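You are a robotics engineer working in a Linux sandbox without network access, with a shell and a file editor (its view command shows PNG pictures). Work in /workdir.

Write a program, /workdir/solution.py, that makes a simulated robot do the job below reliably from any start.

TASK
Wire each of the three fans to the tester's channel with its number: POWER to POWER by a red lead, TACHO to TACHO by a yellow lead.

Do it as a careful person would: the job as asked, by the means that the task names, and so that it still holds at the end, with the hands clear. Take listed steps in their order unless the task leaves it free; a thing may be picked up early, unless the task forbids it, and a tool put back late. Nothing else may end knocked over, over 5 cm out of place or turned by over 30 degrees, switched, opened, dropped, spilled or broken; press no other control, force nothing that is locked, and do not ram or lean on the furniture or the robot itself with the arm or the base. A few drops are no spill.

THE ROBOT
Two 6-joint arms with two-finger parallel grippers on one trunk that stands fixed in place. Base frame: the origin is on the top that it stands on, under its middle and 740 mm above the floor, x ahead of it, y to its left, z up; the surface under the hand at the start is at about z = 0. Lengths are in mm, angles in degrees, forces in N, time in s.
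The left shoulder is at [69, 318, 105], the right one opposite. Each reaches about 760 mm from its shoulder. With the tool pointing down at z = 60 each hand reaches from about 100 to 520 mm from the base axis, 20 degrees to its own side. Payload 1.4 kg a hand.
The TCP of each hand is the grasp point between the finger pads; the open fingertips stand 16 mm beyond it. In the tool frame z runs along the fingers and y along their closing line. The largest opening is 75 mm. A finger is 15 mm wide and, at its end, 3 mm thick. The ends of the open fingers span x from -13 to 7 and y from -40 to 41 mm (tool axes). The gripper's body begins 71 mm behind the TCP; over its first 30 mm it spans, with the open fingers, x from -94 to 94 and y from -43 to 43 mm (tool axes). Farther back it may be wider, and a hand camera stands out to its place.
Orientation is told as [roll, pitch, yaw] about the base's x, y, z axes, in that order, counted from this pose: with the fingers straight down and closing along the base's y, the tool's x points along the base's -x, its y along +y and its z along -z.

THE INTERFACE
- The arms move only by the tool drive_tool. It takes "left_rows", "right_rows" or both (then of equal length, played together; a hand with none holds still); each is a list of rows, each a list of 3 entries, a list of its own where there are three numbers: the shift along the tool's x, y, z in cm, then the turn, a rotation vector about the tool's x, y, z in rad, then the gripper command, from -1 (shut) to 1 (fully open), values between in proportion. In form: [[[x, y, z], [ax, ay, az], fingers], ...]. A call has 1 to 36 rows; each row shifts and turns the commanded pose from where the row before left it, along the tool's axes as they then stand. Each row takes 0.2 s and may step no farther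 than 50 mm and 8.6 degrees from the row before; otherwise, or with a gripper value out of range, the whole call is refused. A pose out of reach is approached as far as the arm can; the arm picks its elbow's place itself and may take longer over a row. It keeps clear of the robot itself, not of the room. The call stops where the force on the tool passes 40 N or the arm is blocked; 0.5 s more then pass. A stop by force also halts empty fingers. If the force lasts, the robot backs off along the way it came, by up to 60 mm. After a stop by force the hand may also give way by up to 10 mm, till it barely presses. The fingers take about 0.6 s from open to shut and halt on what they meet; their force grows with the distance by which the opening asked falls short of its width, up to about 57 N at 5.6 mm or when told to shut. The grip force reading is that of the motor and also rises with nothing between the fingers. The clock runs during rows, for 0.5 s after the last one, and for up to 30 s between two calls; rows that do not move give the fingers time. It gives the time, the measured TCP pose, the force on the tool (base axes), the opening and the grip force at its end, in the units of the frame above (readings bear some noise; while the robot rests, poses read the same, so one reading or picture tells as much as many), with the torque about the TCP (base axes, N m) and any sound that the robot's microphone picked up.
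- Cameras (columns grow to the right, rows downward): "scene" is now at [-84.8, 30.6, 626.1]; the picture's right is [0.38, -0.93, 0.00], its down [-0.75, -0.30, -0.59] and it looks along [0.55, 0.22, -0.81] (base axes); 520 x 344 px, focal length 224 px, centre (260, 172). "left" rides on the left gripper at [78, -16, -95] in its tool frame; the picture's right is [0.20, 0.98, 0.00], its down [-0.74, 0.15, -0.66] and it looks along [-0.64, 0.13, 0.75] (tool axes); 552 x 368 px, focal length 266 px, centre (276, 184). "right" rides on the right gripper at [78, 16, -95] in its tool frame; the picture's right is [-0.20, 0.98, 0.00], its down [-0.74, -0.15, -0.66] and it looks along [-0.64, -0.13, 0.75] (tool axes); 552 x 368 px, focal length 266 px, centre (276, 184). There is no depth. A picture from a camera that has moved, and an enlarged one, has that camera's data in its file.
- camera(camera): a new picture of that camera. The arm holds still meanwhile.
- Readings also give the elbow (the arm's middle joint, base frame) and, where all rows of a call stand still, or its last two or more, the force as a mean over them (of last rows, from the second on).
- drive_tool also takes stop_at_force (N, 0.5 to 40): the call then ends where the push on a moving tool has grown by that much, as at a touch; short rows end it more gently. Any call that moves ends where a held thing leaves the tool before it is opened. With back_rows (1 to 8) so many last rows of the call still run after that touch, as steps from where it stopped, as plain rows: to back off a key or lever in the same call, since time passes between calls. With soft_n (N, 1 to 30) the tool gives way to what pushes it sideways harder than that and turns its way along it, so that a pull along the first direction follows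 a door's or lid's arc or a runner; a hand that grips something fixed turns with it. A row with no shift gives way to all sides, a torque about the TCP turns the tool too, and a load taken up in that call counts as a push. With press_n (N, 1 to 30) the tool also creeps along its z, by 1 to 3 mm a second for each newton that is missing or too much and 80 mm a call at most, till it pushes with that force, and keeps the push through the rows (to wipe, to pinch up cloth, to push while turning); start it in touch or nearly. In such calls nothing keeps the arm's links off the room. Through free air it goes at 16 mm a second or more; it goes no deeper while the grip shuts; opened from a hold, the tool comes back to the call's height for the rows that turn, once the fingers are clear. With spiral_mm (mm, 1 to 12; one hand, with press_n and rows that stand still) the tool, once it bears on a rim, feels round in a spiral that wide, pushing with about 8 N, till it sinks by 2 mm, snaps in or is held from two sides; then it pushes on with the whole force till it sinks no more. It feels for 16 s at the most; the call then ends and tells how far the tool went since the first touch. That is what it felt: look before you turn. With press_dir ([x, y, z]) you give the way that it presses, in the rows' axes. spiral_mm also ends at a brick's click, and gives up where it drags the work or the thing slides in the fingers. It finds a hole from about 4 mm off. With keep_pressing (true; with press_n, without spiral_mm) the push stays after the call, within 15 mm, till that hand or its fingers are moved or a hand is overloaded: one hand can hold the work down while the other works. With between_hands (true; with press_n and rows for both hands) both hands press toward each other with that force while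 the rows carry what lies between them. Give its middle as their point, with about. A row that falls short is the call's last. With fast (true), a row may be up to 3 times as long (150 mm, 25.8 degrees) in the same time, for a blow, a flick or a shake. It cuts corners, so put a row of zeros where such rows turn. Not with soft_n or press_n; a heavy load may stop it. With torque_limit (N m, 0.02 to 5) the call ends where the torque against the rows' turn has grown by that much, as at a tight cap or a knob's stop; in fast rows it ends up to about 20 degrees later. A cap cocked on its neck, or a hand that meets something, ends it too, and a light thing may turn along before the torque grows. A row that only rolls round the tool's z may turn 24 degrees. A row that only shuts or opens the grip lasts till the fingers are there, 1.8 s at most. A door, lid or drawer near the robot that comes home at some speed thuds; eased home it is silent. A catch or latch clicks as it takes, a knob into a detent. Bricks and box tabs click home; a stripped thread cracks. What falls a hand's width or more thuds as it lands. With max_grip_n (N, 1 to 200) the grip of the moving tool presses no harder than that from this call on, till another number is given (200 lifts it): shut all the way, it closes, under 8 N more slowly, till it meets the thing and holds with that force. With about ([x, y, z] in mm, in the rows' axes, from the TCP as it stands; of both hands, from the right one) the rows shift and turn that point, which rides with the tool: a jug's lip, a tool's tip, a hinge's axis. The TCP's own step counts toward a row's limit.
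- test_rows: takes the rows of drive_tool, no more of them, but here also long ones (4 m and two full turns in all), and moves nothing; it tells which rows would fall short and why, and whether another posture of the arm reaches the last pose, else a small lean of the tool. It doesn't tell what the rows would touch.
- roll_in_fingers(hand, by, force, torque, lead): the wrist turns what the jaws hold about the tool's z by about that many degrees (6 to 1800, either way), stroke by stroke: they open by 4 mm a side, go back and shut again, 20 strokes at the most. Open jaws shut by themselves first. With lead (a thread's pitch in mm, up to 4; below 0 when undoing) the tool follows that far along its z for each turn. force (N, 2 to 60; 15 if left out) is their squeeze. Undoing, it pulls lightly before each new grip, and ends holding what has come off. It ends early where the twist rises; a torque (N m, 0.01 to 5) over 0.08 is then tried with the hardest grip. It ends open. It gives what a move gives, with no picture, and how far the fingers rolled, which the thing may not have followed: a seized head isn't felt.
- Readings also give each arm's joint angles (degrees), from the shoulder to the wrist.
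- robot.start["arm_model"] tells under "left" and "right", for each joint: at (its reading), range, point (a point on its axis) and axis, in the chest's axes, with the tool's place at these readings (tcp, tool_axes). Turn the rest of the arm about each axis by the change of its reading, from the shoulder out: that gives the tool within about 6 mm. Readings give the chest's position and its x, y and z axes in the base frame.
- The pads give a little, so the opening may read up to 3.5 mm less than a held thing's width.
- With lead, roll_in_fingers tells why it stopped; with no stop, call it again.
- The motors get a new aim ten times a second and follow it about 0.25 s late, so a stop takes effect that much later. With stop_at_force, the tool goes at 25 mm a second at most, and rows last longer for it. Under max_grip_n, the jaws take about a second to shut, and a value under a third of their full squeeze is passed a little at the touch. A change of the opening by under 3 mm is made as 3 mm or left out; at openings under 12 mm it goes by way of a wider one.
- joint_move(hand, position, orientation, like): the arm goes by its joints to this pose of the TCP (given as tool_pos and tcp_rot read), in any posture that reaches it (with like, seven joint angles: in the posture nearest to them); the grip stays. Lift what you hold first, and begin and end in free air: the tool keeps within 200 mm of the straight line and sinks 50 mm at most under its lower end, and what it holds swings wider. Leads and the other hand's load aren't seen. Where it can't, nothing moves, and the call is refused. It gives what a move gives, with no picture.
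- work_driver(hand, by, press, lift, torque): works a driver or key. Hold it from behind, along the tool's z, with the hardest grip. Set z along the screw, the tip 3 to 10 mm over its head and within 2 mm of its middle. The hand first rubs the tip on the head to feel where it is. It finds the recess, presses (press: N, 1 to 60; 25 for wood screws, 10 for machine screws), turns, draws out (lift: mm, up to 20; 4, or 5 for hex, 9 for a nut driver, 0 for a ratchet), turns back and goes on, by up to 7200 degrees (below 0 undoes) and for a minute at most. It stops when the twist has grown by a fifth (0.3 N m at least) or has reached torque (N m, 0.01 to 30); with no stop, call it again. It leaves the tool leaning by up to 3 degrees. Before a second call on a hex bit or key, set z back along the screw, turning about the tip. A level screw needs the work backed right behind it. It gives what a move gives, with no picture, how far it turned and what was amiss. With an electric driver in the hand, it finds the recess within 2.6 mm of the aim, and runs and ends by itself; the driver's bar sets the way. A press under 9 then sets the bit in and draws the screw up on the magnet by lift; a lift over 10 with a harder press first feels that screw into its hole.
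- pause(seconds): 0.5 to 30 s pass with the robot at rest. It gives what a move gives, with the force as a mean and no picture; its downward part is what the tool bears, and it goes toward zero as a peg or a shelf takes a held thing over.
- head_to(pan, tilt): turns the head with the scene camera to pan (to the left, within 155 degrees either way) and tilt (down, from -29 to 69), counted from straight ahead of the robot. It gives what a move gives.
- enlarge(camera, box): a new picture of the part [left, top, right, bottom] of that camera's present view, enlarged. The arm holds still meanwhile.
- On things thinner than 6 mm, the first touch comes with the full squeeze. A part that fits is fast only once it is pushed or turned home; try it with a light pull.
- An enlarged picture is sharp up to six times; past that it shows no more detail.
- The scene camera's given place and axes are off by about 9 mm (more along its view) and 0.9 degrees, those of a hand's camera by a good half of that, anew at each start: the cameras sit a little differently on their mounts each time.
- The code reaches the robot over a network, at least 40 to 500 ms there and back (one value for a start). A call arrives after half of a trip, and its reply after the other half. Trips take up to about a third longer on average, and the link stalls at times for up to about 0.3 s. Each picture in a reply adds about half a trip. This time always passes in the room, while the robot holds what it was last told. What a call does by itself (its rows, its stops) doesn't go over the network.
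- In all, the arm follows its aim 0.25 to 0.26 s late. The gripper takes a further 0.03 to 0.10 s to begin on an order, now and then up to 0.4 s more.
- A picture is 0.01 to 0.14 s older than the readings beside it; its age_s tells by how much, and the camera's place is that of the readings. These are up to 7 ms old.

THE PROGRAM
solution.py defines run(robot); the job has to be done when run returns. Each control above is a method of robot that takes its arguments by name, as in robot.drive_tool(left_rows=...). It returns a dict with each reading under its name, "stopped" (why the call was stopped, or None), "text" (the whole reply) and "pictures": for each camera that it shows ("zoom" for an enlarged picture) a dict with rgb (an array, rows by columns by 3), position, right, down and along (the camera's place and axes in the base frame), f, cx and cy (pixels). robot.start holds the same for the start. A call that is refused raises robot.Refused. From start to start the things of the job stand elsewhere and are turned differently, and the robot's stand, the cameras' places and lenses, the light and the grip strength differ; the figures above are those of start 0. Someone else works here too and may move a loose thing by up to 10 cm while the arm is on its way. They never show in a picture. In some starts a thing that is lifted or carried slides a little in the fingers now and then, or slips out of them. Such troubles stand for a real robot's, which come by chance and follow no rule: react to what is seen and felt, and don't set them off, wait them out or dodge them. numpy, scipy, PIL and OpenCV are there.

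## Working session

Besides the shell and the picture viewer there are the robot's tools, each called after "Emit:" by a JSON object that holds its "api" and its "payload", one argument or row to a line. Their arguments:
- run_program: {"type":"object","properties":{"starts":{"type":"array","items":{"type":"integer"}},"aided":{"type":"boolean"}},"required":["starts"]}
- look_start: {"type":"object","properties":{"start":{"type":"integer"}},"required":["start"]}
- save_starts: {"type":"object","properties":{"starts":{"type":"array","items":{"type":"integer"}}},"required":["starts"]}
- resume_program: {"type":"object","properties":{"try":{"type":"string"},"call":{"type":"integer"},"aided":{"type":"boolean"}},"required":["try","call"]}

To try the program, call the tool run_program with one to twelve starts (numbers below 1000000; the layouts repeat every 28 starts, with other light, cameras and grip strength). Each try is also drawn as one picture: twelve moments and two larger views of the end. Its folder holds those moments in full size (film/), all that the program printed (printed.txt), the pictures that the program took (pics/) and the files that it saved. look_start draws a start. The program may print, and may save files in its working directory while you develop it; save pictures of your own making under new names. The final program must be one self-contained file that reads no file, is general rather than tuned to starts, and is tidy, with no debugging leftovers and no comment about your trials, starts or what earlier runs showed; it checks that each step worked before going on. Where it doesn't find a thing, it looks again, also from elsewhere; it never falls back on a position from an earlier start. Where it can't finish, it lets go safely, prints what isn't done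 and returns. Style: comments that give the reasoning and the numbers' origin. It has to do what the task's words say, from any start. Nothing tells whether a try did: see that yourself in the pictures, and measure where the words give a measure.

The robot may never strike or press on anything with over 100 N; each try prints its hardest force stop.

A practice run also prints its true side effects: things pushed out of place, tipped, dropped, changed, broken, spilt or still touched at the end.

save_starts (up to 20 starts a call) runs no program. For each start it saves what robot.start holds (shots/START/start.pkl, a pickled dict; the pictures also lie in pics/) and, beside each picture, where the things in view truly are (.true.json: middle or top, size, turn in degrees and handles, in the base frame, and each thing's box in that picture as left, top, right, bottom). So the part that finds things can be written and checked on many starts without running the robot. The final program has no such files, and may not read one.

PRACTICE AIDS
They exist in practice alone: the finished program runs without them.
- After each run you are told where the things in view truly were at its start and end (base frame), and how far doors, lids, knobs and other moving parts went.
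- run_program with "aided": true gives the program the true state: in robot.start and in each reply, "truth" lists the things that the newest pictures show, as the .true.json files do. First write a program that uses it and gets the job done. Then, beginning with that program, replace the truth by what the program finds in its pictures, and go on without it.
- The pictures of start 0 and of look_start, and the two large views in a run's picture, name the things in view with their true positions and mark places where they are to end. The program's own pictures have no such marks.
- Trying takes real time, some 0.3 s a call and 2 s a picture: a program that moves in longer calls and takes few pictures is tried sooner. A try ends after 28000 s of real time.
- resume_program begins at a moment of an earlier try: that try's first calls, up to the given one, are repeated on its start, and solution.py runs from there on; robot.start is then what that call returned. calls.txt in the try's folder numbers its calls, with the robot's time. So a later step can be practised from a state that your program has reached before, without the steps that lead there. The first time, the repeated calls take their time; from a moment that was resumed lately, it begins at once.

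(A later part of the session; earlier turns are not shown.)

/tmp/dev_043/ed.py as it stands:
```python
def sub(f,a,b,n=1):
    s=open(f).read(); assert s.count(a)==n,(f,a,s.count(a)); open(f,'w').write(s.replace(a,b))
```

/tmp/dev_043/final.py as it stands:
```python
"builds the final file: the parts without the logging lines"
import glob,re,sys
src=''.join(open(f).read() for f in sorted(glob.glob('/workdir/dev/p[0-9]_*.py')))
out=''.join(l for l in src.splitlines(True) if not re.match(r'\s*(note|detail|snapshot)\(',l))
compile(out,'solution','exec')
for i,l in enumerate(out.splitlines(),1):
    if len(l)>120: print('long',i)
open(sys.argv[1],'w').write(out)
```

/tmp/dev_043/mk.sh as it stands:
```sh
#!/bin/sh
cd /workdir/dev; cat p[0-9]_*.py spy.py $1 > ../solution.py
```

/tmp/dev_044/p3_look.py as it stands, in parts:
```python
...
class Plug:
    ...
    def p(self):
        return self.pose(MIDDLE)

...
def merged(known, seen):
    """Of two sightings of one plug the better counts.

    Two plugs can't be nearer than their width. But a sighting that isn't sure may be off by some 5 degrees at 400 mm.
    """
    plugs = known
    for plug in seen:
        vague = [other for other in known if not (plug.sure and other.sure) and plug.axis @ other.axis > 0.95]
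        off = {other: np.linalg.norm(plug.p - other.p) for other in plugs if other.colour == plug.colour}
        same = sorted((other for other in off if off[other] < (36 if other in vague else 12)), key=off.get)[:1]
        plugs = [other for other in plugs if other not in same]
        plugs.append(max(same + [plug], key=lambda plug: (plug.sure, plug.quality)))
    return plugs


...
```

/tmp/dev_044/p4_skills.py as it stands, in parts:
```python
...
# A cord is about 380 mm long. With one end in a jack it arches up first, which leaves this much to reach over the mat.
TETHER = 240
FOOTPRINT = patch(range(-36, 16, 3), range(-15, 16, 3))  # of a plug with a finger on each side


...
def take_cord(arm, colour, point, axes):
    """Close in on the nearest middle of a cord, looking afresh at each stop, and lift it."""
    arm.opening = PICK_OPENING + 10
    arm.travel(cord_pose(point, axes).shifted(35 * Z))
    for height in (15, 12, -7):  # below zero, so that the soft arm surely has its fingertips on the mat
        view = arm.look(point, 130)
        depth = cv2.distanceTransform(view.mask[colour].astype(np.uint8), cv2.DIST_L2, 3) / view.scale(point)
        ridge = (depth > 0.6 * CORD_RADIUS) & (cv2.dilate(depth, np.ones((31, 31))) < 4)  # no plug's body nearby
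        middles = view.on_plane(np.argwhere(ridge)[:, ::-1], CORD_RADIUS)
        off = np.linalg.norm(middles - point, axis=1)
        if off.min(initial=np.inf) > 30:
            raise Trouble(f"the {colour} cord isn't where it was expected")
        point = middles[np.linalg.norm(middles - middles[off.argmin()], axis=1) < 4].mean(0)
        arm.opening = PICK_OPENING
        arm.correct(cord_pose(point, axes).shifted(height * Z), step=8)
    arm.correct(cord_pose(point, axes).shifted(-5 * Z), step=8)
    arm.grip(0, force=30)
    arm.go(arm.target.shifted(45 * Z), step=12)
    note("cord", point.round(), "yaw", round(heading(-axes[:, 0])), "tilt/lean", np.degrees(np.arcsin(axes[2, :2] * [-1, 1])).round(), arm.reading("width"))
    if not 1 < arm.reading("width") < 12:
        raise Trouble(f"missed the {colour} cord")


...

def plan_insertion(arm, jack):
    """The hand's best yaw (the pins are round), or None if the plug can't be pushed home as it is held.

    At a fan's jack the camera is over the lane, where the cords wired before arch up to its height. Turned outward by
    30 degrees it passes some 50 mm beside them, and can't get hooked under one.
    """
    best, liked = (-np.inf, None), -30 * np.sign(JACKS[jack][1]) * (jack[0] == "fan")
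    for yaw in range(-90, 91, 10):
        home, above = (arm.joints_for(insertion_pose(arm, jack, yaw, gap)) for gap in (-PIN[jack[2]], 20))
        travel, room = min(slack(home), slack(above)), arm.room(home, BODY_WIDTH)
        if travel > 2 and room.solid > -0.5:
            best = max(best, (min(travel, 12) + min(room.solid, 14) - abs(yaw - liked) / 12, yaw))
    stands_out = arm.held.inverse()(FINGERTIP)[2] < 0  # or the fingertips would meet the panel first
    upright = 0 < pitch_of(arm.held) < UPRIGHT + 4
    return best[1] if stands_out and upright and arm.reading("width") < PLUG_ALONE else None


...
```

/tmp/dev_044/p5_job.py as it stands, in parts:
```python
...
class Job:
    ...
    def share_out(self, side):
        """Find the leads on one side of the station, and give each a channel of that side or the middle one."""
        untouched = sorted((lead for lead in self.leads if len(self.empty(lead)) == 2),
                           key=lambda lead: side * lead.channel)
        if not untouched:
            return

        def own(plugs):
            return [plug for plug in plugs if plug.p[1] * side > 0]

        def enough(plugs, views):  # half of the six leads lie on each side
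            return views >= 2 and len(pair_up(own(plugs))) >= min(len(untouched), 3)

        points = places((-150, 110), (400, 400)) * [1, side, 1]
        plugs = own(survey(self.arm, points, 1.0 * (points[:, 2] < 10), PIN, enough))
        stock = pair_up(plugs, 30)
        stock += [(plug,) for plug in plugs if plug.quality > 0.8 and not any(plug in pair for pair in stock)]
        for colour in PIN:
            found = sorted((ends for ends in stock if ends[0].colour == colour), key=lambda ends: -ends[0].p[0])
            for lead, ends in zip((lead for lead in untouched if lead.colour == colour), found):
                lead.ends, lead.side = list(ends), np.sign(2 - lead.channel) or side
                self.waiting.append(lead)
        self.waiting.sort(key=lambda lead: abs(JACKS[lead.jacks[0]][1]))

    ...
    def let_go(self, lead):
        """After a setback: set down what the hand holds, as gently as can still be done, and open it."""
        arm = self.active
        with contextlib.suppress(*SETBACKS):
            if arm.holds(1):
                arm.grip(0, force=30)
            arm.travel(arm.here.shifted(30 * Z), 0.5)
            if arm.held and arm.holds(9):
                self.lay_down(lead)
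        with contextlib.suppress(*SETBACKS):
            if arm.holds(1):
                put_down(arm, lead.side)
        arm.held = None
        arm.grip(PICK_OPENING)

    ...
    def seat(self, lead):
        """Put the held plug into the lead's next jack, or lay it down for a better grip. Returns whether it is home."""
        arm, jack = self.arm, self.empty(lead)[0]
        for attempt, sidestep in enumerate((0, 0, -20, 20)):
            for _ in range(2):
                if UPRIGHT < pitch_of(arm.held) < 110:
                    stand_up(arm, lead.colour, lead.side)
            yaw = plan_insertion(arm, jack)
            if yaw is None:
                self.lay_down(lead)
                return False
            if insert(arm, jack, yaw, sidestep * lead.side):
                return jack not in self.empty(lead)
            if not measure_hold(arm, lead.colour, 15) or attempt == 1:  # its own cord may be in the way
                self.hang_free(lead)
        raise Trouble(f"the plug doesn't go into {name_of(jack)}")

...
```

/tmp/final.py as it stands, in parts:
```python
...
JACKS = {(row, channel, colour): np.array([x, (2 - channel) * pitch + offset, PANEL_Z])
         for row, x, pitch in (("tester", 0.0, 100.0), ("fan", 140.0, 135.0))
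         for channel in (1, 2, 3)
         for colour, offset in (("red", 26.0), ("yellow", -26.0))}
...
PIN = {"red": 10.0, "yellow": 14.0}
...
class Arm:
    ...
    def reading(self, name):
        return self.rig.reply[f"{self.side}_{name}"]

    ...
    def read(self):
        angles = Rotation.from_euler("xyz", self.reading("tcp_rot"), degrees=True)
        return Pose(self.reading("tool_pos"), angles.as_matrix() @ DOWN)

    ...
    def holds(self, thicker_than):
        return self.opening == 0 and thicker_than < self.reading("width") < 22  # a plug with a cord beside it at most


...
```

```bash
cd /workdir/dev; cp -r /workdir/dev /tmp/dev_045; cat ed.py; PYTHONPATH=. python3 - <<'EOF'
from ed import sub
# a
sub('p4_skills.py','''def plan_insertion(arm, jack):
    """The hand's best yaw (the pins are round), or None if the plug can't be pushed home as it is held.

    At a fan's jack the camera is over the lane, where the cords wired before arch up to its height. Turned outward by
    30 degrees it passes some 50 mm beside them, and can't get hooked under one.
    """
    best, liked = (-np.inf, None), -30 * np.sign(JACKS[jack][1]) * (jack[0] == "fan")
''','''def plan_insertion(arm, jack, outward):
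    """The hand's best yaw (the pins are round), or None if the plug can't be pushed home as it is held.

    At a fan's jack the camera is over the lane, where the cords wired before arch up to its height. So the hand is
    turned outward: at 30 degrees the camera passes some 50 mm beside them, and can't get hooked under one.
    """
    best, liked = (-np.inf, None), -outward * np.sign(JACKS[jack][1]) * (jack[0] == "fan")
''')
sub('p5_job.py','''        for attempt, sidestep in enumerate((0, 0, -20, 20)):
''','''        # The second go has another view of the discs, in case the first one misled; the last two sweep the jack clear.
        for attempt, (outward, sidestep) in enumerate(((30, 0), (10, 0), (30, -20), (30, 20))):
''')
sub('p5_job.py','yaw = plan_insertion(arm, jack)','yaw = plan_insertion(arm, jack, outward)')
# b
sub('p3_look.py','''    Two plugs can't be nearer than their width. But a sighting that isn't sure may be off by some 5 degrees at 400 mm.
''','''    Two plugs can't be nearer than their width. But a sighting that isn't sure may be off by some 5 degrees at 400 mm,
    and one from afar may have the plug the wrong way round.
''')
sub('p3_look.py','and plug.axis @ other.axis > 0.95]','and abs(plug.axis @ other.axis) > 0.95]')
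sub('p5_job.py','''            found = sorted((ends for ends in stock if ends[0].colour == colour), key=lambda ends: -ends[0].p[0])
''','''            found = sorted((ends for ends in stock[:3] if ends[0].colour == colour), key=lambda ends: -ends[0].p[0])
''')
# c
sub('p4_skills.py','''    if not 1 < arm.reading("width") < 12:''','''    if not EMPTY_JAWS < arm.reading("width") < 12:''')
sub('p4_skills.py','''TETHER = 240
''','''TETHER = 240
EMPTY_JAWS = 0.2  # shut on nothing they read up to 0.1 mm; a cord sinks into the pads' ends, and may read just 0.3
''')
s=open('p5_job.py').read(); print(s.count('arm.holds(1)')); open('p5_job.py','w').write(s.replace('arm.holds(1):','arm.holds(EMPTY_JAWS):'))
EOF
grep -n "holds(" p*.py; python3 final.py /tmp/f.py; python3 names.py /tmp/f.py; wc /tmp/f.py
```

```text
def sub(f,a,b,n=1):
    s=open(f).read(); assert s.count(a)==n,(f,a,s.count(a)); open(f,'w').write(s.replace(a,b))
2
p2_arm.py:387:    def holds(self, thicker_than):
p4_skills.py:105:    if not arm.holds(9):
p4_skills.py:500:    if not arm.holds(11):
p5_job.py:239:            if arm.holds(EMPTY_JAWS):
p5_job.py:242:            if arm.held and arm.holds(9):
p5_job.py:245:            if arm.holds(EMPTY_JAWS):
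undefined set()
unused ['run']
  2042  13632 102809 /tmp/f.py
```

```bash
cd /workdir/dev; PYTHONPATH=. python3 - <<'EOF'
from ed import sub
sub('p5_job.py','''        for colour in PIN:
            found = sorted((ends for ends in stock[:3] if ends[0].colour == colour), key=lambda ends: -ends[0].p[0])
''','''        del stock[3:]  # more than that would be a plug that has been counted twice
        for colour in PIN:
            found = sorted((ends for ends in stock if ends[0].colour == colour), key=lambda ends: -ends[0].p[0])
''')
EOF
python3 final.py /tmp/f.py; python3 names.py /tmp/f.py; ./mk.sh e21.py; tail -20 ../solution.py
```

```text
undefined set()
unused ['run']
    return ok
_init=Rig.__init__
def _i(rig,robot): _init(rig,robot); SPY.rig=rig
Rig.__init__=_i
def _repr(self):
    roll = (np.degrees(np.arctan2(self.pose.R[2, 1], self.pose.R[2, 0])) + 45) % 90 - 45
    odd = f"/s{-np.degrees(np.arcsin(self.axis[2])):.0f}r{roll:.0f}" if abs(self.axis[2]) > .1 or abs(roll) > 6 else ""
    return f"{self.colour[0]}({','.join(str(int(v)) for v in self.p.round())})@{heading(self.axis):.0f}{odd}q{self.quality * 100:.0f}"
Plug.__repr__=_repr
def run(robot):
    global SPY
    import traceback
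    SPY=Spy(robot); np.set_printoptions(suppress=True); t=_time.process_time(); job=None
    try:
        job=Job(SPY); job.do(); snapshot(job.arm,[60,0,30],650); job.report()
    except Trouble as e: note('GAVE UP',e); print('GAVE UP',e)
    except KeyboardInterrupt: print('TIME')
    except Exception as e: note('CRASH',traceback.format_exc()); print('CRASH',repr(e))
    finally:
        SPY.save(); print('seated',job and len(job.rig.seated),'troubles',sum('TROUBLE' in l for l in SPY.lines),'cpu',round(_time.process_time()-t))
```

Emit:
{"api": "run_program", "payload": {
  "starts": [87,95,86,113,98,89,71,73,75,76,77,78]
}}

```text
start 87: the program ran to its end; ended at 1786 s after 748 calls; force stops 1, the hardest at 40 N; side effects: none; picture: runs/046_start87/film.png
truly, at the start (base frame, mm): red test lead middle [216.0, 22.0, 3.0]; red plug middle [198.0, -80.0, 7.0], turned -76.0 degrees; red plug middle [246.0, -77.0, 7.0], turned -76.0 degrees; red test lead middle [371.0, -676.0, 3.0]; red plug middle [373.0, -573.0, 7.0], turned -101.0 degrees; red plug middle [420.0, -585.0, 7.0], turned -88.0 degrees; red test lead middle [587.0, -13.0, 3.0]; yellow test lead middle [237.0, -688.0, 3.0]; yellow plug middle [225.0, -584.0, 7.0], turned -95.0 degrees; yellow plug middle [273.0, -590.0, 7.0], turned -103.0 degrees; yellow test lead middle [377.0, -16.0, 3.0]; yellow plug middle [301.0, -89.0, 7.0], turned -117.0 degrees; yellow plug middle [341.0, -115.0, 7.0], turned -133.0 degrees; yellow test lead middle [505.0, -668.0, 3.0]; yellow plug middle [463.0, -571.0, 7.0], turned -78.0 degrees; yellow plug middle [510.0, -563.0, 7.0], turned -86.0 degrees
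truly, at the end (base frame, mm): red test lead middle [369.0, -258.0, 72.0]; red plug middle [417.0, -279.0, 59.0], turned 150.0 degrees; red plug middle [277.0, -278.0, 60.0], turned -9.0 degrees; red test lead middle [372.0, -422.0, 73.0]; red plug middle [418.0, -414.0, 60.0], turned 30.0 degrees; red plug middle [277.0, -379.0, 59.0], turned -170.0 degrees; red test lead middle [372.0, -144.0, 74.0]; red plug middle [417.0, -146.0, 63.0], turned -25.0 degrees; red plug middle [277.0, -179.0, 59.0], turned -89.0 degrees; yellow test lead middle [370.0, -359.0, 77.0]; yellow plug middle [417.0, -331.0, 57.0], turned 30.0 degrees; yellow plug middle [277.0, -331.0, 57.0], turned 161.0 degrees; yellow test lead middle [373.0, -190.0, 73.0]; yellow plug middle [417.0, -196.0, 57.0], turned 150.0 degrees; yellow plug middle [277.0, -231.0, 57.0], turned 2.0 degrees; yellow test lead middle [375.0, -460.0, 76.0]
red lead 1: missed the red cord
All twelve plugs have snapped home.
seated 12 troubles 1 cpu 60

start 95: the program ran to its end; ended at 1617 s after 759 calls; force stops 0; side effects: none; picture: runs/046_start95/film.png
truly, at the start (base frame, mm): red test lead middle [251.0, 535.0, 3.0]; red plug middle [179.0, 461.0, 7.0], turned -110.0 degrees; red plug middle [221.0, 437.0, 7.0], turned -109.0 degrees; red test lead middle [394.0, -171.0, 3.0]; red plug middle [361.0, -73.0, 7.0], turned -81.0 degrees; red plug middle [409.0, -69.0, 7.0], turned -68.0 degrees; red test lead middle [471.0, 562.0, 3.0]; red plug middle [436.0, 465.0, 7.0], turned -86.0 degrees; red plug middle [484.0, 460.0, 7.0], turned -85.0 degrees; yellow test lead middle [169.0, -101.0, 3.0]; yellow plug middle [205.0, -2.0, 7.0], turned -122.0 degrees; yellow plug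 middle [245.0, -29.0, 7.0], turned -129.0 degrees; yellow test lead middle [337.0, 521.0, 3.0]; yellow plug middle [291.0, 426.0, 7.0], turned -97.0 degrees; yellow plug middle [337.0, 415.0, 7.0], turned -112.0 degrees; yellow test lead middle [474.0, -139.0, 3.0]
truly, at the end (base frame, mm): red test lead middle [368.0, 243.0, 70.0]; red plug middle [417.0, 221.0, 60.0], turned 150.0 degrees; red plug middle [277.0, 221.0, 59.0], turned -1.0 degrees; red test lead middle [378.0, 95.0, 79.0]; red plug middle [417.0, 86.0, 59.0], turned 29.0 degrees; red plug middle [277.0, 121.0, 59.0], turned -91.0 degrees; red test lead middle [367.0, 361.0, 76.0]; red plug middle [417.0, 356.0, 59.0], turned 150.0 degrees; red plug middle [276.0, 321.0, 60.0], turned 29.0 degrees; yellow test lead middle [370.0, 147.0, 73.0]; yellow plug middle [417.0, 169.0, 57.0], turned 29.0 degrees; yellow plug middle [277.0, 169.0, 57.0], turned 179.0 degrees; yellow test lead middle [371.0, 315.0, 78.0]; yellow plug middle [277.0, 269.0, 57.0], turned 100.0 degrees; yellow plug middle [417.0, 304.0, 57.0], turned 152.0 degrees; yellow test lead middle [352.0, 39.0, 89.0]
yellow lead 3: the arm was stopped
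All twelve plugs have snapped home.
seated 12 troubles 1 cpu 62

start 86: the program ran to its end; ended at 2326 s after 1118 calls; force stops 1, the hardest at 40 N; side effects: none; picture: runs/046_start86/film.png
truly, at the start (base frame, mm): red test lead middle [278.0, 516.0, 3.0]; red plug middle [242.0, 419.0, 7.0], turned -87.0 degrees; red plug middle [290.0, 413.0, 7.0], turned -86.0 degrees; red test lead middle [418.0, -211.0, 3.0]; red plug middle [376.0, -117.0, 7.0], turned -75.0 degrees; red plug middle [424.0, -108.0, 7.0], turned -62.0 degrees; red test lead middle [491.0, 561.0, 3.0]; red plug middle [435.0, 474.0, 7.0], turned -99.0 degrees; red plug middle [480.0, 458.0, 7.0], turned -98.0 degrees; yellow test lead middle [235.0, -179.0, 3.0]; yellow plug middle [201.0, -79.0, 7.0], turned -82.0 degrees; yellow plug middle [248.0, -74.0, 7.0], turned -90.0 degrees; yellow test lead middle [327.0, 603.0, 3.0]; yellow plug middle [340.0, 498.0, 7.0], turned -64.0 degrees; yellow plug middle [385.0, 514.0, 7.0], turned -79.0 degrees; yellow test lead middle [597.0, -138.0, 3.0]
truly, at the end (base frame, mm): red test lead middle [369.0, 243.0, 70.0]; red plug middle [417.0, 221.0, 60.0], turned 151.0 degrees; red plug middle [277.0, 221.0, 59.0], turned 0.0 degrees; red test lead middle [350.0, 50.0, 68.0]; red plug middle [277.0, 121.0, 62.0], turned -2.0 degrees; red plug middle [417.0, 85.0, 60.0], turned 25.0 degrees; red test lead middle [377.0, 351.0, 77.0]; red plug middle [418.0, 356.0, 60.0], turned 151.0 degrees; red plug middle [277.0, 321.0, 59.0], turned -70.0 degrees; yellow test lead middle [373.0, 147.0, 73.0]; yellow plug middle [417.0, 169.0, 57.0], turned 29.0 degrees; yellow plug middle [277.0, 169.0, 57.0],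 turned 180.0 degrees; yellow test lead middle [374.0, 309.0, 74.0]; yellow plug middle [417.0, 304.0, 57.0], turned 150.0 degrees; yellow plug middle [277.0, 269.0, 57.0], turned 1.0 degrees; yellow test lead middle [357.0, 93.0, 45.0]
yellow lead 3: the yellow plug has left the fingers
yellow lead 3: missed the yellow plug
yellow lead 3: missed the yellow plug
yellow lead 3: the yellow plug isn't where it was seen
yellow lead 3: the yellow cord isn't where it was expected
yellow lead 3: the yellow cord isn't where it was expected
yellow lead 3: the yellow cord isn't where it was expected
yellow lead 3: the yellow cord isn't where it was expected
yellow lead 3: the yellow cord isn't where it was expected
yellow lead 3: the yellow cord isn't where it was expected
yellow lead 3: the yellow cord isn't where it was expected
yellow lead 3: the yellow cord isn't where it was expected
yellow lead 3: the yellow cord isn't where it was expected
yellow lead 3: the yellow cord isn't where it was expected
yellow lead 3: the yellow cord isn't where it was expected
yellow lead 3: the yellow cord isn't where it was expected
yellow lead 3: the yellow cord isn't where it was expected
yellow lead 3: the yellow cord isn't where it was expected
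yellow lead 3: the yellow cord isn't where it was expected
yellow lead 3: the yellow cord isn't where it was expected
yellow lead 3: the yellow cord isn't where it was expected
yellow lead 3: the yellow cord isn't where it was expected
yellow lead 3: the yellow cord isn't where it was expected
yellow lead 3: the yellow cord isn't where it was expected
yellow lead 3: the yellow cord isn't where it was expected
yellow lead 3: the yellow cord isn't where it was expected
yellow lead 3: the yellow cord isn't where it was expected
yellow lead 3: the yellow cord isn't where it was expected
yellow lead 3: the yellow cord isn't where it was expected
Not done: TACHO of fan 3, TACHO of channel 3
seated 10 troubles 29 cpu 175

start 113: the program ran to its end; ended at 1612 s after 706 calls; force stops 0; side effects: none; picture: runs/046_start113/film.png
truly, at the start (base frame, mm): red test lead middle [283.0, 603.0, 3.0]; red plug middle [263.0, 501.0, 7.0], turned -77.0 degrees; red plug middle [311.0, 503.0, 7.0], turned -77.0 degrees; red test lead middle [428.0, -173.0, 3.0]; red plug middle [371.0, -88.0, 7.0], turned -71.0 degrees; red plug middle [416.0, -71.0, 7.0], turned -31.0 degrees; red test lead middle [523.0, 589.0, 3.0]; red plug middle [498.0, 488.0, 7.0], turned -80.0 degrees; red plug middle [546.0, 488.0, 7.0], turned -80.0 degrees; yellow test lead middle [205.0, -162.0, 3.0]; yellow plug middle [202.0, -57.0, 7.0], turned -100.0 degrees; yellow plug middle [249.0, -67.0, 7.0], turned -107.0 degrees; yellow test lead middle [404.0, 528.0, 3.0]; yellow plug middle [376.0, 426.0, 7.0], turned -87.0 degrees; yellow plug middle [424.0, 424.0, 7.0], turned 88.0 degrees; yellow test lead middle [486.0, -129.0, 3.0]
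truly, at the end (base frame, mm): red test lead middle [370.0, 249.0, 78.0]; red plug middle [417.0, 221.0, 60.0], turned 151.0 degrees; red plug middle [277.0, 221.0, 59.0], turned 0.0 degrees; red test lead middle [374.0, 81.0, 75.0]; red plug middle [417.0, 87.0, 60.0], turned 29.0 degrees; red plug middle [278.0, 121.0, 59.0], turned 179.0 degrees; red test lead middle [377.0, 354.0, 76.0]; red plug middle [418.0, 356.0, 60.0], turned 151.0 degrees; red plug middle [277.0, 321.0, 59.0], turned -70.0 degrees; yellow test lead middle [371.0, 138.0, 83.0]; yellow plug middle [417.0, 169.0, 57.0], turned 29.0 degrees; yellow plug middle [277.0, 169.0, 57.0], turned 180.0 degrees; yellow test lead middle [375.0, 309.0, 75.0]; yellow plug middle [417.0, 304.0, 57.0], turned 151.0 degrees; yellow plug middle [277.0, 269.0, 57.0], turned 0.0 degrees; yellow test lead middle [379.0, 42.0, 77.0]
All twelve plugs have snapped home.
seated 12 troubles 0 cpu 58

start 98: the program ran to its end; ended at 1650 s after 858 calls; force stops 0; side effects: none; picture: runs/046_start98/film.png
truly, at the start (base frame, mm): red test lead middle [168.0, 17.0, 3.0]; red plug middle [160.0, -86.0, 7.0], turned -70.0 degrees; red plug middle [208.0, -78.0, 7.0], turned -70.0 degrees; red test lead middle [305.0, -661.0, 4.0]; red plug middle [343.0, -573.0, 8.0], turned -134.0 degrees; red plug middle [375.0, -582.0, 7.0], turned 52.0 degrees; red test lead middle [561.0, 21.0, 3.0]; red plug middle [557.0, -83.0, 7.0], turned -69.0 degrees; red plug middle [604.0, -73.0, 7.0], turned -68.0 degrees; yellow test lead middle [246.0, -586.0, 5.0]; yellow plug middle [174.0, -508.0, 7.0], turned -135.0 degrees; yellow plug middle [217.0, -487.0, 7.0], turned -157.0 degrees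; yellow test lead middle [304.0, 53.0, 3.0]; yellow plug middle [327.0, -51.0, 7.0], turned -59.0 degrees; yellow plug middle [370.0, -30.0, 7.0], turned -74.0 degrees; yellow test lead middle [446.0, -677.0, 3.0]
truly, at the end (base frame, mm): red test lead middle [369.0, -261.0, 68.0]; red plug middle [277.0, -279.0, 59.0], turned 71.0 degrees; red plug middle [417.0, -279.0, 59.0], turned 151.0 degrees; red test lead middle [372.0, -418.0, 77.0]; red plug middle [418.0, -414.0, 60.0], turned -61.0 degrees; red plug middle [277.0, -379.0, 59.0], turned -80.0 degrees; red test lead middle [372.0, -148.0, 72.0]; red plug middle [277.0, -179.0, 59.0], turned 91.0 degrees; red plug middle [418.0, -144.0, 60.0], turned -118.0 degrees; yellow test lead middle [369.0, -354.0, 71.0]; yellow plug middle [417.0, -331.0, 57.0], turned 30.0 degrees; yellow test lead middle [372.0, -188.0, 73.0]; yellow plug middle [417.0, -196.0, 57.0], turned 151.0 degrees; yellow plug middle [277.0, -231.0, 57.0], turned 1.0 degrees; yellow test lead middle [372.0, -465.0, 70.0]; yellow plug middle [417.0, -466.0, 57.0], turned 30.0 degrees
red lead 2: missed the red plug
red lead 2: missed the red plug
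red lead 1: missed the red plug
All twelve plugs have snapped home.
seated 12 troubles 3 cpu 79

start 89: the program ran to its end; ended at 1252 s after 658 calls; force stops 0; side effects: none; picture: runs/046_start89/film.png
truly, at the start (base frame, mm): red test lead middle [182.0, 52.0, 5.0]; red plug middle [130.0, -44.0, 7.0], turned 77.0 degrees; red plug middle [179.0, -45.0, 7.0], turned -111.0 degrees; red test lead middle [298.0, -640.0, 3.0]; red plug middle [328.0, -541.0, 7.0], turned -116.0 degrees; red plug middle [369.0, -565.0, 7.0], turned -103.0 degrees; red test lead middle [522.0, 53.0, 3.0]; red plug middle [468.0, -36.0, 7.0], turned -98.0 degrees; red plug middle [514.0, -50.0, 7.0], turned -97.0 degrees; yellow test lead middle [108.0, -649.0, 3.0]; yellow plug middle [135.0, -547.0, 7.0], turned -116.0 degrees; yellow plug middle [177.0, -570.0, 7.0], turned -124.0 degrees; yellow test lead middle [263.0, 44.0, 5.0]; yellow plug middle [289.0, -58.0, 7.0], turned -138.0 degrees; yellow plug middle [333.0, -37.0, 7.0], turned 170.0 degrees; yellow test lead middle [525.0, -621.0, 3.0]
truly, at the end (base frame, mm): red test lead middle [321.0, -262.0, 74.0]; red test lead middle [324.0, -146.0, 74.0]; red plug middle [368.0, -144.0, 60.0], turned 151.0 degrees; red plug middle [226.0, -179.0, 60.0], turned -88.0 degrees; yellow test lead middle [323.0, -196.0, 78.0]; yellow plug middle [368.0, -196.0, 57.0], turned 61.0 degrees; yellow test lead middle [325.0, -470.0, 74.0]
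yellow lead 1: missed the yellow plug
All twelve plugs have snapped home.
seated 12 troubles 1 cpu 59

start 71: the program ran to its end; ended at 1352 s after 737 calls; force stops 0; side effects: none; picture: runs/046_start71/film.png
truly, at the start (base frame, mm): red test lead middle [100.0, -53.0, 3.0]; red plug middle [107.0, -156.0, 7.0], turned -62.0 degrees; red plug middle [153.0, -141.0, 7.0], turned -62.0 degrees; red test lead middle [554.0, -413.0, 3.0]; red plug middle [485.0, -336.0, 7.0], turned -58.0 degrees; red plug middle [527.0, -313.0, 7.0], turned -45.0 degrees; red test lead middle [238.0, 197.0, 3.0]; red plug middle [316.0, 130.0, 7.0], turned -17.0 degrees; red plug middle [338.0, 173.0, 7.0], turned -16.0 degrees; yellow test lead middle [549.0, -527.0, 3.0]; yellow plug middle [453.0, -483.0, 7.0], turned -36.0 degrees; yellow plug middle [482.0, -445.0, 7.0], turned -44.0 degrees; yellow test lead middle [101.0, 75.0, 3.0]; yellow plug middle [150.0, -19.0, 7.0], turned -44.0 degrees; yellow plug middle [186.0, 12.0, 7.0], turned -59.0 degrees; yellow test lead middle [644.0, -383.0, 3.0]
truly, at the end (base frame, mm): red test lead middle [377.0, -133.0, 67.0]; red plug middle [322.0, -214.0, 60.0], turned 135.0 degrees; red plug middle [422.0, -114.0, 59.0], turned -164.0 degrees; red test lead middle [480.0, -251.0, 71.0]; red plug middle [516.0, -210.0, 60.0], turned 45.0 degrees; red plug middle [392.0, -285.0, 60.0], turned -45.0 degrees; red test lead middle [289.0, -71.0, 73.0]; red plug middle [327.0, -19.0, 60.0], turned -163.0 degrees; red plug middle [251.0, -143.0, 60.0], turned -135.0 degrees; yellow test lead middle [439.0, -199.0, 70.0]; yellow plug middle [458.0, -151.0, 57.0], turned 74.0 degrees; yellow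 plug middle [359.0, -250.0, 57.0], turned -136.0 degrees; yellow test lead middle [325.0, -81.0, 79.0]; yellow plug middle [288.0, -179.0, 57.0], turned 135.0 degrees; yellow plug middle [363.0, -56.0, 58.0], turned -163.0 degrees; yellow test lead middle [494.0, -285.0, 69.0]
red lead 3: missed the red plug
yellow lead 3: missed the yellow cord
All twelve plugs have snapped home.
seated 12 troubles 2 cpu 66

start 73: the program ran to its end; ended at 1433 s after 734 calls; force stops 0; side effects: none; picture: runs/046_start73/film.png
truly, at the start (base frame, mm): red test lead middle [131.0, 41.0, 3.0]; red plug middle [171.0, -54.0, 7.0], turned -43.0 degrees; red plug middle [210.0, -26.0, 7.0], turned -43.0 degrees; red test lead middle [623.0, -424.0, 3.0]; red plug middle [545.0, -357.0, 7.0], turned -50.0 degrees; red plug middle [584.0, -328.0, 7.0], turned -37.0 degrees; red test lead middle [250.0, 213.0, 3.0]; red plug middle [302.0, 123.0, 7.0], turned -37.0 degrees; red plug middle [337.0, 156.0, 7.0], turned -36.0 degrees; yellow test lead middle [465.0, -557.0, 3.0]; yellow plug middle [410.0, -468.0, 7.0], turned -70.0 degrees; yellow plug middle [456.0, -453.0, 7.0], turned -77.0 degrees; yellow test lead middle [191.0, 111.0, 3.0]; yellow plug middle [238.0, 16.0, 7.0], turned -45.0 degrees; yellow plug middle [275.0, 47.0, 7.0], turned -60.0 degrees; yellow test lead middle [723.0, -354.0, 3.0]
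truly, at the end (base frame, mm): red test lead middle [363.0, -118.0, 83.0]; red plug middle [322.0, -213.0, 60.0], turned -136.0 degrees; red plug middle [421.0, -115.0, 60.0], turned -165.0 degrees; red test lead middle [491.0, -249.0, 74.0]; red plug middle [516.0, -210.0, 60.0], turned 64.0 degrees; red plug middle [394.0, -284.0, 60.0], turned -136.0 degrees; red test lead middle [289.0, -54.0, 64.0]; red plug middle [326.0, -19.0, 60.0], turned -164.0 degrees; red plug middle [251.0, -143.0, 60.0], turned -55.0 degrees; yellow test lead middle [442.0, -201.0, 79.0]; yellow plug middle [458.0, -151.0, 58.0], turned 71.0 degrees; yellow plug middle [359.0, -250.0, 57.0], turned -136.0 degrees; yellow test lead middle [329.0, -83.0, 75.0]; yellow plug middle [363.0, -56.0, 57.0], turned -165.0 degrees; yellow plug middle [289.0, -179.0, 57.0], turned 45.0 degrees; yellow test lead middle [523.0, -269.0, 81.0]
yellow lead 3: missed the yellow cord
yellow lead 3: missed the yellow cord
yellow lead 3: missed the yellow cord
All twelve plugs have snapped home.
seated 12 troubles 3 cpu 62

start 75: the program ran to its end; ended at 1345 s after 726 calls; force stops 1, the hardest at 40 N; side effects: none; picture: runs/046_start75/film.png
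truly, at the start (base frame, mm): red test lead middle [140.0, 81.0, 4.0]; red plug middle [138.0, -22.0, 7.0], turned -24.0 degrees; red plug middle [184.0, -12.0, 7.0], turned 74.0 degrees; red test lead middle [627.0, -415.0, 3.0]; red plug middle [544.0, -353.0, 7.0], turned -46.0 degrees; red plug middle [581.0, -322.0, 7.0], turned -33.0 degrees; red test lead middle [228.0, 217.0, 3.0]; red plug middle [272.0, 123.0, 7.0], turned -41.0 degrees; red plug middle [310.0, 153.0, 7.0], turned -41.0 degrees; yellow test lead middle [456.0, -520.0, 3.0]; yellow plug middle [384.0, -443.0, 7.0], turned -58.0 degrees; yellow plug middle [426.0, -419.0, 7.0], turned -66.0 degrees; yellow test lead middle [155.0, 103.0, 5.0]; yellow plug middle [220.0, 18.0, 7.0], turned -39.0 degrees; yellow plug middle [248.0, 57.0, 7.0], turned -101.0 degrees; yellow test lead middle [721.0, -346.0, 3.0]
truly, at the end (base frame, mm): red test lead middle [374.0, -134.0, 71.0]; red plug middle [421.0, -115.0, 60.0], turned -164.0 degrees; red plug middle [322.0, -214.0, 59.0], turned 45.0 degrees; red test lead middle [490.0, -245.0, 76.0]; red plug middle [517.0, -210.0, 60.0], turned 64.0 degrees; red plug middle [394.0, -284.0, 60.0], turned -135.0 degrees; red test lead middle [303.0, -53.0, 77.0]; red plug middle [327.0, -18.0, 60.0], turned -164.0 degrees; red plug middle [251.0, -143.0, 60.0], turned -44.0 degrees; yellow test lead middle [439.0, -199.0, 72.0]; yellow plug middle [458.0, -151.0, 57.0], turned 72.0 degrees; yellow plug middle [359.0, -250.0, 57.0], turned -135.0 degrees; yellow test lead middle [330.0, -83.0, 74.0]; yellow plug middle [363.0, -56.0, 57.0], turned -165.0 degrees; yellow plug middle [289.0, -179.0, 57.0], turned 46.0 degrees; yellow test lead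 middle [527.0, -267.0, 81.0]
yellow lead 3: missed the yellow cord
yellow lead 3: missed the yellow cord
yellow lead 3: missed the yellow plug
All twelve plugs have snapped home.
seated 12 troubles 3 cpu 59

start 76: the program ran to its end; ended at 1355 s after 678 calls; force stops 0; side effects: none; picture: runs/046_start76/film.png
truly, at the start (base frame, mm): red test lead middle [284.0, 83.0, 3.0]; red plug middle [205.0, 17.0, 7.0], turned -115.0 degrees; red plug middle [244.0, -12.0, 7.0], turned -116.0 degrees; red test lead middle [316.0, -610.0, 5.0]; red plug middle [303.0, -511.0, 7.0], turned -15.0 degrees; red plug middle [351.0, -511.0, 7.0], turned 24.0 degrees; red test lead middle [526.0, 59.0, 3.0]; red plug middle [467.0, -26.0, 7.0], turned -101.0 degrees; red plug middle [512.0, -43.0, 7.0], turned -101.0 degrees; yellow test lead middle [250.0, -644.0, 4.0]; yellow plug middle [176.0, -565.0, 7.0], turned 28.0 degrees; yellow plug middle [219.0, -548.0, 7.0], turned -56.0 degrees; yellow test lead middle [314.0, 10.0, 3.0]; yellow plug middle [300.0, -97.0, 7.0], turned 61.0 degrees; yellow plug middle [341.0, -72.0, 7.0], turned -126.0 degrees; yellow test lead middle [509.0, -720.0, 3.0]
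truly, at the end (base frame, mm): red test lead middle [368.0, -260.0, 73.0]; red plug middle [417.0, -279.0, 60.0], turned 140.0 degrees; red test lead middle [373.0, -419.0, 73.0]; red test lead middle [379.0, -152.0, 82.0]; red plug middle [418.0, -144.0, 60.0], turned 152.0 degrees; red plug middle [276.0, -179.0, 60.0], turned -89.0 degrees; yellow test lead middle [368.0, -354.0, 71.0]; yellow plug middle [417.0, -331.0, 57.0], turned 30.0 degrees; yellow test lead middle [366.0, -188.0, 73.0]; yellow plug middle [417.0, -196.0, 57.0], turned 154.0 degrees; yellow plug middle [277.0, -231.0, 57.0], turned 0.0 degrees; yellow test lead middle [377.0, -459.0, 81.0]; yellow plug middle [417.0, -466.0, 57.0], turned 27.0 degrees; yellow plug middle [277.0, -431.0, 57.0], turned -91.0 degrees
red lead 3: missed the red plug
red lead 3: missed the red plug
All twelve plugs have snapped home.
seated 12 troubles 2 cpu 53

start 77: the program ran to its end; ended at 1807 s after 971 calls; force stops 0; side effects: none; picture: runs/046_start77/film.png
truly, at the start (base frame, mm): red test lead middle [195.0, 570.0, 3.0]; red plug middle [135.0, 485.0, 7.0], turned -102.0 degrees; red plug middle [180.0, 468.0, 7.0], turned -101.0 degrees; red test lead middle [276.0, -130.0, 3.0]; red plug middle [274.0, -27.0, 7.0], turned -98.0 degrees; red plug middle [321.0, -37.0, 7.0], turned -85.0 degrees; red test lead middle [438.0, 537.0, 4.0]; red plug middle [434.0, 437.0, 7.0], turned -44.0 degrees; red plug middle [478.0, 440.0, 7.0], turned 50.0 degrees; yellow test lead middle [120.0, -64.0, 3.0]; yellow plug middle [139.0, 40.0, 7.0], turned -112.0 degrees; yellow plug middle [183.0, 20.0, 7.0], turned -119.0 degrees; yellow test lead middle [377.0, 532.0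, 4.0]; yellow plug middle [319.0, 445.0, 7.0], turned 166.0 degrees; yellow plug middle [362.0, 426.0, 7.0], turned -144.0 degrees; yellow test lead middle [420.0, -246.0, 3.0]
truly, at the end (base frame, mm): red test lead middle [368.0, 243.0, 70.0]; red plug middle [417.0, 221.0, 59.0], turned 150.0 degrees; red plug middle [277.0, 221.0, 59.0], turned -1.0 degrees; red test lead middle [370.0, 76.0, 72.0]; red plug middle [418.0, 86.0, 60.0], turned 28.0 degrees; red plug middle [277.0, 121.0, 59.0], turned 179.0 degrees; red test lead middle [370.0, 356.0, 73.0]; red plug middle [277.0, 321.0, 60.0], turned 119.0 degrees; red plug middle [418.0, 356.0, 59.0], turned -30.0 degrees; yellow test lead middle [374.0, 131.0, 87.0]; yellow plug middle [277.0, 169.0, 57.0], turned -1.0 degrees; yellow plug middle [417.0, 169.0, 57.0], turned 29.0 degrees; yellow test lead middle [371.0, 315.0, 74.0]; yellow plug middle [417.0, 304.0, 57.0], turned 150.0 degrees; yellow plug middle [277.0, 269.0, 57.0], turned 10.0 degrees; yellow test lead middle [355.0, 49.0, 85.0]
red lead 1: the red plug isn't where it was seen
red lead 1: missed the red plug
red lead 1: the plug doesn't go into POWER of fan 1
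yellow lead 3: the arm was stopped
All twelve plugs have snapped home.
seated 12 troubles 4 cpu 74

start 78: the program ran to its end; ended at 1376 s after 720 calls; force stops 0; side effects: none; picture: runs/046_start78/film.png
truly, at the start (base frame, mm): red test lead middle [141.0, 518.0, 3.0]; red plug middle [198.0, 432.0, 7.0], turned -59.0 degrees; red test lead middle [397.0, -184.0, 3.0]; red plug middle [374.0, -84.0, 7.0], turned -86.0 degrees; red plug middle [422.0, -83.0, 7.0], turned -73.0 degrees; red test lead middle [587.0, 493.0, 3.0]; yellow test lead middle [280.0, -135.0, 3.0]; yellow plug middle [211.0, -55.0, 7.0], turned -61.0 degrees; yellow plug middle [254.0, -33.0, 7.0], turned -68.0 degrees; yellow test lead middle [369.0, 532.0, 3.0]; yellow plug middle [304.0, 449.0, 7.0], turned -109.0 degrees; yellow plug middle [347.0, 429.0, 7.0], turned -125.0 degrees; yellow test lead middle [568.0, -125.0, 3.0]; yellow plug middle [513.0, -35.0, 7.0], turned -70.0 degrees; yellow plug middle [559.0, -20.0, 7.0], turned -77.0 degrees; blue run-in bench bin middle [705.0, -225.0, 50.0], turned -88.0 degrees
truly, at the end (base frame, mm): red test lead middle [367.0, 244.0, 69.0]; red plug middle [417.0, 221.0, 59.0], turned 150.0 degrees; red plug middle [277.0, 221.0, 59.0], turned -1.0 degrees; red test lead middle [371.0, 80.0, 76.0]; red plug middle [417.0, 86.0, 59.0], turned 29.0 degrees; red plug middle [277.0, 121.0, 60.0], turned 179.0 degrees; red test lead middle [367.0, 364.0, 64.0]; red plug middle [277.0, 322.0, 60.0], turned 109.0 degrees; red plug middle [418.0, 356.0, 59.0], turned 152.0 degrees; yellow test lead middle [373.0, 157.0, 68.0]; yellow plug middle [417.0, 169.0, 57.0], turned 29.0 degrees; yellow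 plug middle [277.0, 169.0, 57.0], turned -91.0 degrees; yellow test lead middle [372.0, 310.0, 75.0]; yellow plug middle [417.0, 304.0, 57.0], turned 149.0 degrees; yellow plug middle [277.0, 269.0, 57.0], turned 10.0 degrees; yellow test lead middle [368.0, 70.0, 91.0]
All twelve plugs have snapped home.
seated 12 troubles 0 cpu 60
```

```bash
cd /workdir; cat n.sh; W=260 ./n.sh 046 87
```

```text
#!/bin/sh
# n.sh RUN START [from to] : notes, or all details in a range of calls
f=/workdir/runs/$(printf %03d $1)_start$2/detail.txt
if [ -z "$3" ]; then grep -h '^\*' $f | grep -v "  \['stops so far" | grep -E "${G:-.}" | cut -c2-${W:-200}; else awk -F'[][]' -v a=$3 -v b=$4 '$2>=a && $2<=b' $f | sed "s/\['stops so.*//" | cut -c1-${W:-160}; figrep: /workdir/runs/038_start87/detail.txt: No such file or directory
```

```bash
cd /workdir; W=260 ./n.sh 046 86 | head -120
```

```text
grep: /workdir/runs/038_start86/detail.txt: No such file or directory
```

```bash
cd /workdir; W=260 ./n.sh 46 87
```

```text
[23] survey 4 [r(345,194,7)@-84q100, r(-78,225,6)@-86q100, r(-31,228,5)@-86q100, r(297,190,6)@-84q100, y(26,218,7)@-123q100, y(66,192,8)@-123q100]
[26] grasp r(-82,230,9)@-86q100 yaw 94 tilt/lean [-19.   0.]
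[35] draw out to [ -3. 231.   7.] 125 124
[52] push y 140.0 p0 71 tilt -8 [ 2.  1. -0.] [25. -9. -6.] -> [-4. -0. 33.] 15
[66] insert ('fan', 2, 'red') yaw -30 tip [ 0.3 -0.2 -1.3] 0.2 0 -> [  0.4  -0.2 -10.2] True
[77] survey 2 [r(35,234,7)@128q97, y(39,202,7)@-119q99, y(65,191,8)@-123q77]
[79] grasp r(29,233,9)@126q88 yaw -53 tilt/lean [-8.  1.]
[103] push y 140.0 p0 76 tilt -10 [ 3.  1. -1.] [ 32. -14.  -8.] -> [-3.  0. 26.] 22
[117] insert ('tester', 2, 'red') yaw -10 tip [ 0.4  0.3 -1. ] 0.3 0 -> [  0.4   0.1 -10. ] True
[123] grasp y(37,200,9)@-112q100 yaw 68 tilt/lean [-10.   1.]
[132] draw out to [-21. 301.   7.] 130 63
[148] push y 140.0 p0 83 tilt -10 [ 2.  3. -0.] [15. -5. -4.] -> [-4. -0. 33.] 14
[162] insert ('fan', 1, 'yellow') yaw -30 tip [ 0.4 -0.4 -2.6] 0.1 0 -> [  0.5  -0.3 -14.4] True
[167] survey 1 [y(29,242,7)@150q100]
[169] grasp y(29,244,9)@151q100 yaw -29 tilt/lean [0. 1.]
[194] push y 140.0 p0 91 tilt -10 [3. 3. 0.] [ 25. -11.  -7.] -> [-5. -0. 29.] 23
[212] insert ('tester', 1, 'yellow') yaw 0 tip [ 0.4 -0.  -3.1] 0.1 0 -> [  0.6  -0.  -14.1] True
[215] tow right [31, 43]
[227] cord [283. 297.   2.] yaw 119 tilt/lean [-19. -20.] 0.0
[227] TROUBLE missed the red cord
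[227] EXC 
[235] survey 1 [r(344,194,7)@-83q100, r(298,189,7)@-85q89]
[235] tow left [31, 46]
[253] cord [282. 271.   2.] yaw -79 tilt/lean [39. 10.] 2.3
[253] draw out to [-37. 338.   7.] 135 5
[267] survey 1 [r(29,220,13)@-115/s-15r22q92]
[269] grasp r(25,222,14)@-114/s-14r19q92 yaw 66 tilt/lean [-14.   9.]
[278] draw out to [-37. 338.   7.] 135 65
[297] push y 140.0 p0 93 tilt -10 [ 3.  2. -0.] [ 30. -12.  -8.] -> [-5. -0. 32.] 33
[311] insert ('fan', 1, 'red') yaw -30 tip [-0.5  0.2 -0.7] 0.4 0 -> [-0.9  0.4 -7.1] False
[311] rocking
[313] drive r t781.1 [121. 171.  70.] yaw -27 tilt 37 F[-1.2, -0.3, 4.0] w13.0 {'stop_at_force': 0.5} stopped in row 2 (right hand): the force on the tool changed by as much as was asked; the commanded pose now l 
[323] inspect 2 f1r[3.2 2.7]
[332] drive r t821.2 [133. 164. 114.] yaw -30 tilt 19 F[-0.1, -0.4, -1.2] w13.0   ['heard=pop']
[332] unplugged ('fan', 1, 'red') 13.0
[332] draw out to [ 15. 378.   7.] 120 111
[351] drive r t883.4 [136. 164.  73.] yaw -29 tilt 19 F[1.1, 1.3, 0.8] w13.0 {'stop_at_force': 0.5} stopped in row 2 (right hand): the force on the tool changed by as much as was asked; the commanded pose now l 
[352] insert ('fan', 1, 'red') yaw -30 tip [-0.6  0.8 -0.8] 0.4 0 -> [-0.8  0.8 -5.7] False
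[352] rocking
[363] inspect 2 f1r[2.5 1.9]
[365] survey 1 [r(45,244,5)@142q78]
[367] grasp r(44,243,13)@138/s23r-1q92 yaw -42 tilt/lean [13. -1.]
[391] push y 140.0 p0 90 tilt -10 [2. 2. 1.] [29. -1. -8.] -> [-2.  0. 24.] 28
[407] insert ('tester', 1, 'red') yaw 0 tip [ 0.2  0.5 -0.4] 0.5 0 -> [ 0.3  0.3 -9.7] True
[416] survey 2 [r(143,-280,6)@76q100, r(96,-268,7)@76q98, y(-50,-279,9)@83q100, y(233,-259,8)@100q100, y(-3,-286,8)@83q100, y(186,-267,8)@100q98]
[418] grasp y(-51,-281,10)@83q100 yaw -97 tilt/lean [-10.  -0.]
[427] draw out to [  -3. -231.    7.] -125 101
[443] push y -140.0 p0 80 tilt -10 [ 2.  4. -0.] [19. -6. -5.] -> [-4. -0. 33.] 14
[459] insert ('fan', 2, 'yellow') yaw 30 tip [ 0.6  0.2 -3.1] 0.5 0 -> [  0.6   0.2 -14.4] True
[472] survey 2 [r(142,-280,7)@75q100, r(97,-269,6)@77q100, y(43,-198,9)@-130q100, y(185,-267,9)@100q100, y(232,-259,9)@99q100]
[475] grasp y(43,-195,9)@-129/s22r2q92 yaw 51 tilt/lean [12.  2.]
[500] push y -140.0 p0 91 tilt -10 [ 3.  2. -0.] [ 26. -12.  -6.] -> [-4.  0. 23.] 18
[514] insert ('tester', 2, 'yellow') yaw -20 tip [ 0.5 -0.5 -1.2] 0.2 0 -> [  0.3   0.3 -13.8] True
[520] grasp r(94,-270,7)@75q100 yaw -105 tilt/lean [-10.  -1.]
[529] draw out to [ -21. -301.    7.] -130 63
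[548] push y -140.0 p0 80 tilt -10 [2. 0. 0.] [ 25. -13.  -6.] -> [-4. -0. 33.] 14
[566] insert ('fan', 3, 'red') yaw 30 tip [ 0.5  0.2 -2. ] 0.1 0 -> [  0.4   0.3 -10.3] True
[572] survey 1 [r(28,-233,7)@-153q100, y(233,-259,9)@100q100, y(186,-268,8)@99q100]
[574] grasp r(27,-234,7)@-153q100 yaw 27 tilt/lean [-0. -0.]
[600] push y -140.0 p0 91 tilt -10 [ 2. -1.  0.] [ 30. -12.  -7.] -> [-4. -0. 27.] 28
[618] insert ('tester', 3, 'red') yaw 10 tip [ 0.1 -0.2 -0.3] 0.2 0 -> [ 0.1  0.2 -9.8] True
[624] grasp y(187,-270,7)@100q100 yaw -80 tilt/lean [-0.  9.]
[633] draw out to [ -37. -338.    7.] -135 65
[651] push y -140.0 p0 91 tilt -10 [ 2.  1. -0.] [23. -9. -6.] -> [-5. -0. 31.] 17
[673] insert ('fan', 3, 'yellow') yaw 30 tip [ 0.4  0.2 -2.9] 0.2 0 -> [  0.6   0.3 -14.3] True
[680] survey 1 [y(35,-243,8)@-148q100]
[682] grasp y(33,-245,7)@-148q100 yaw 32 tilt/lean [-10.   1.]
[705] push y -140.0 p0 79 tilt -10 [ 2.  3. -0.] [ 21. -11.  -5.] -> [-5. -0. 32.] 19
[719] insert ('tester', 3, 'yellow') yaw 0 tip [ 0.5  0.1 -2. ] 0.2 0 -> [  0.3  -0.1 -14.1] True
[745] inspect 4 f2r[0.1] t2r[0.7] f1y[1.] t1y[0.6] f1r[3.4 2.3] t1r[0.3] f2y[0.4] t2y[0.3] f3r[1.3] t3r[-0.1] f3y[0.6] t3y[0.1]
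```

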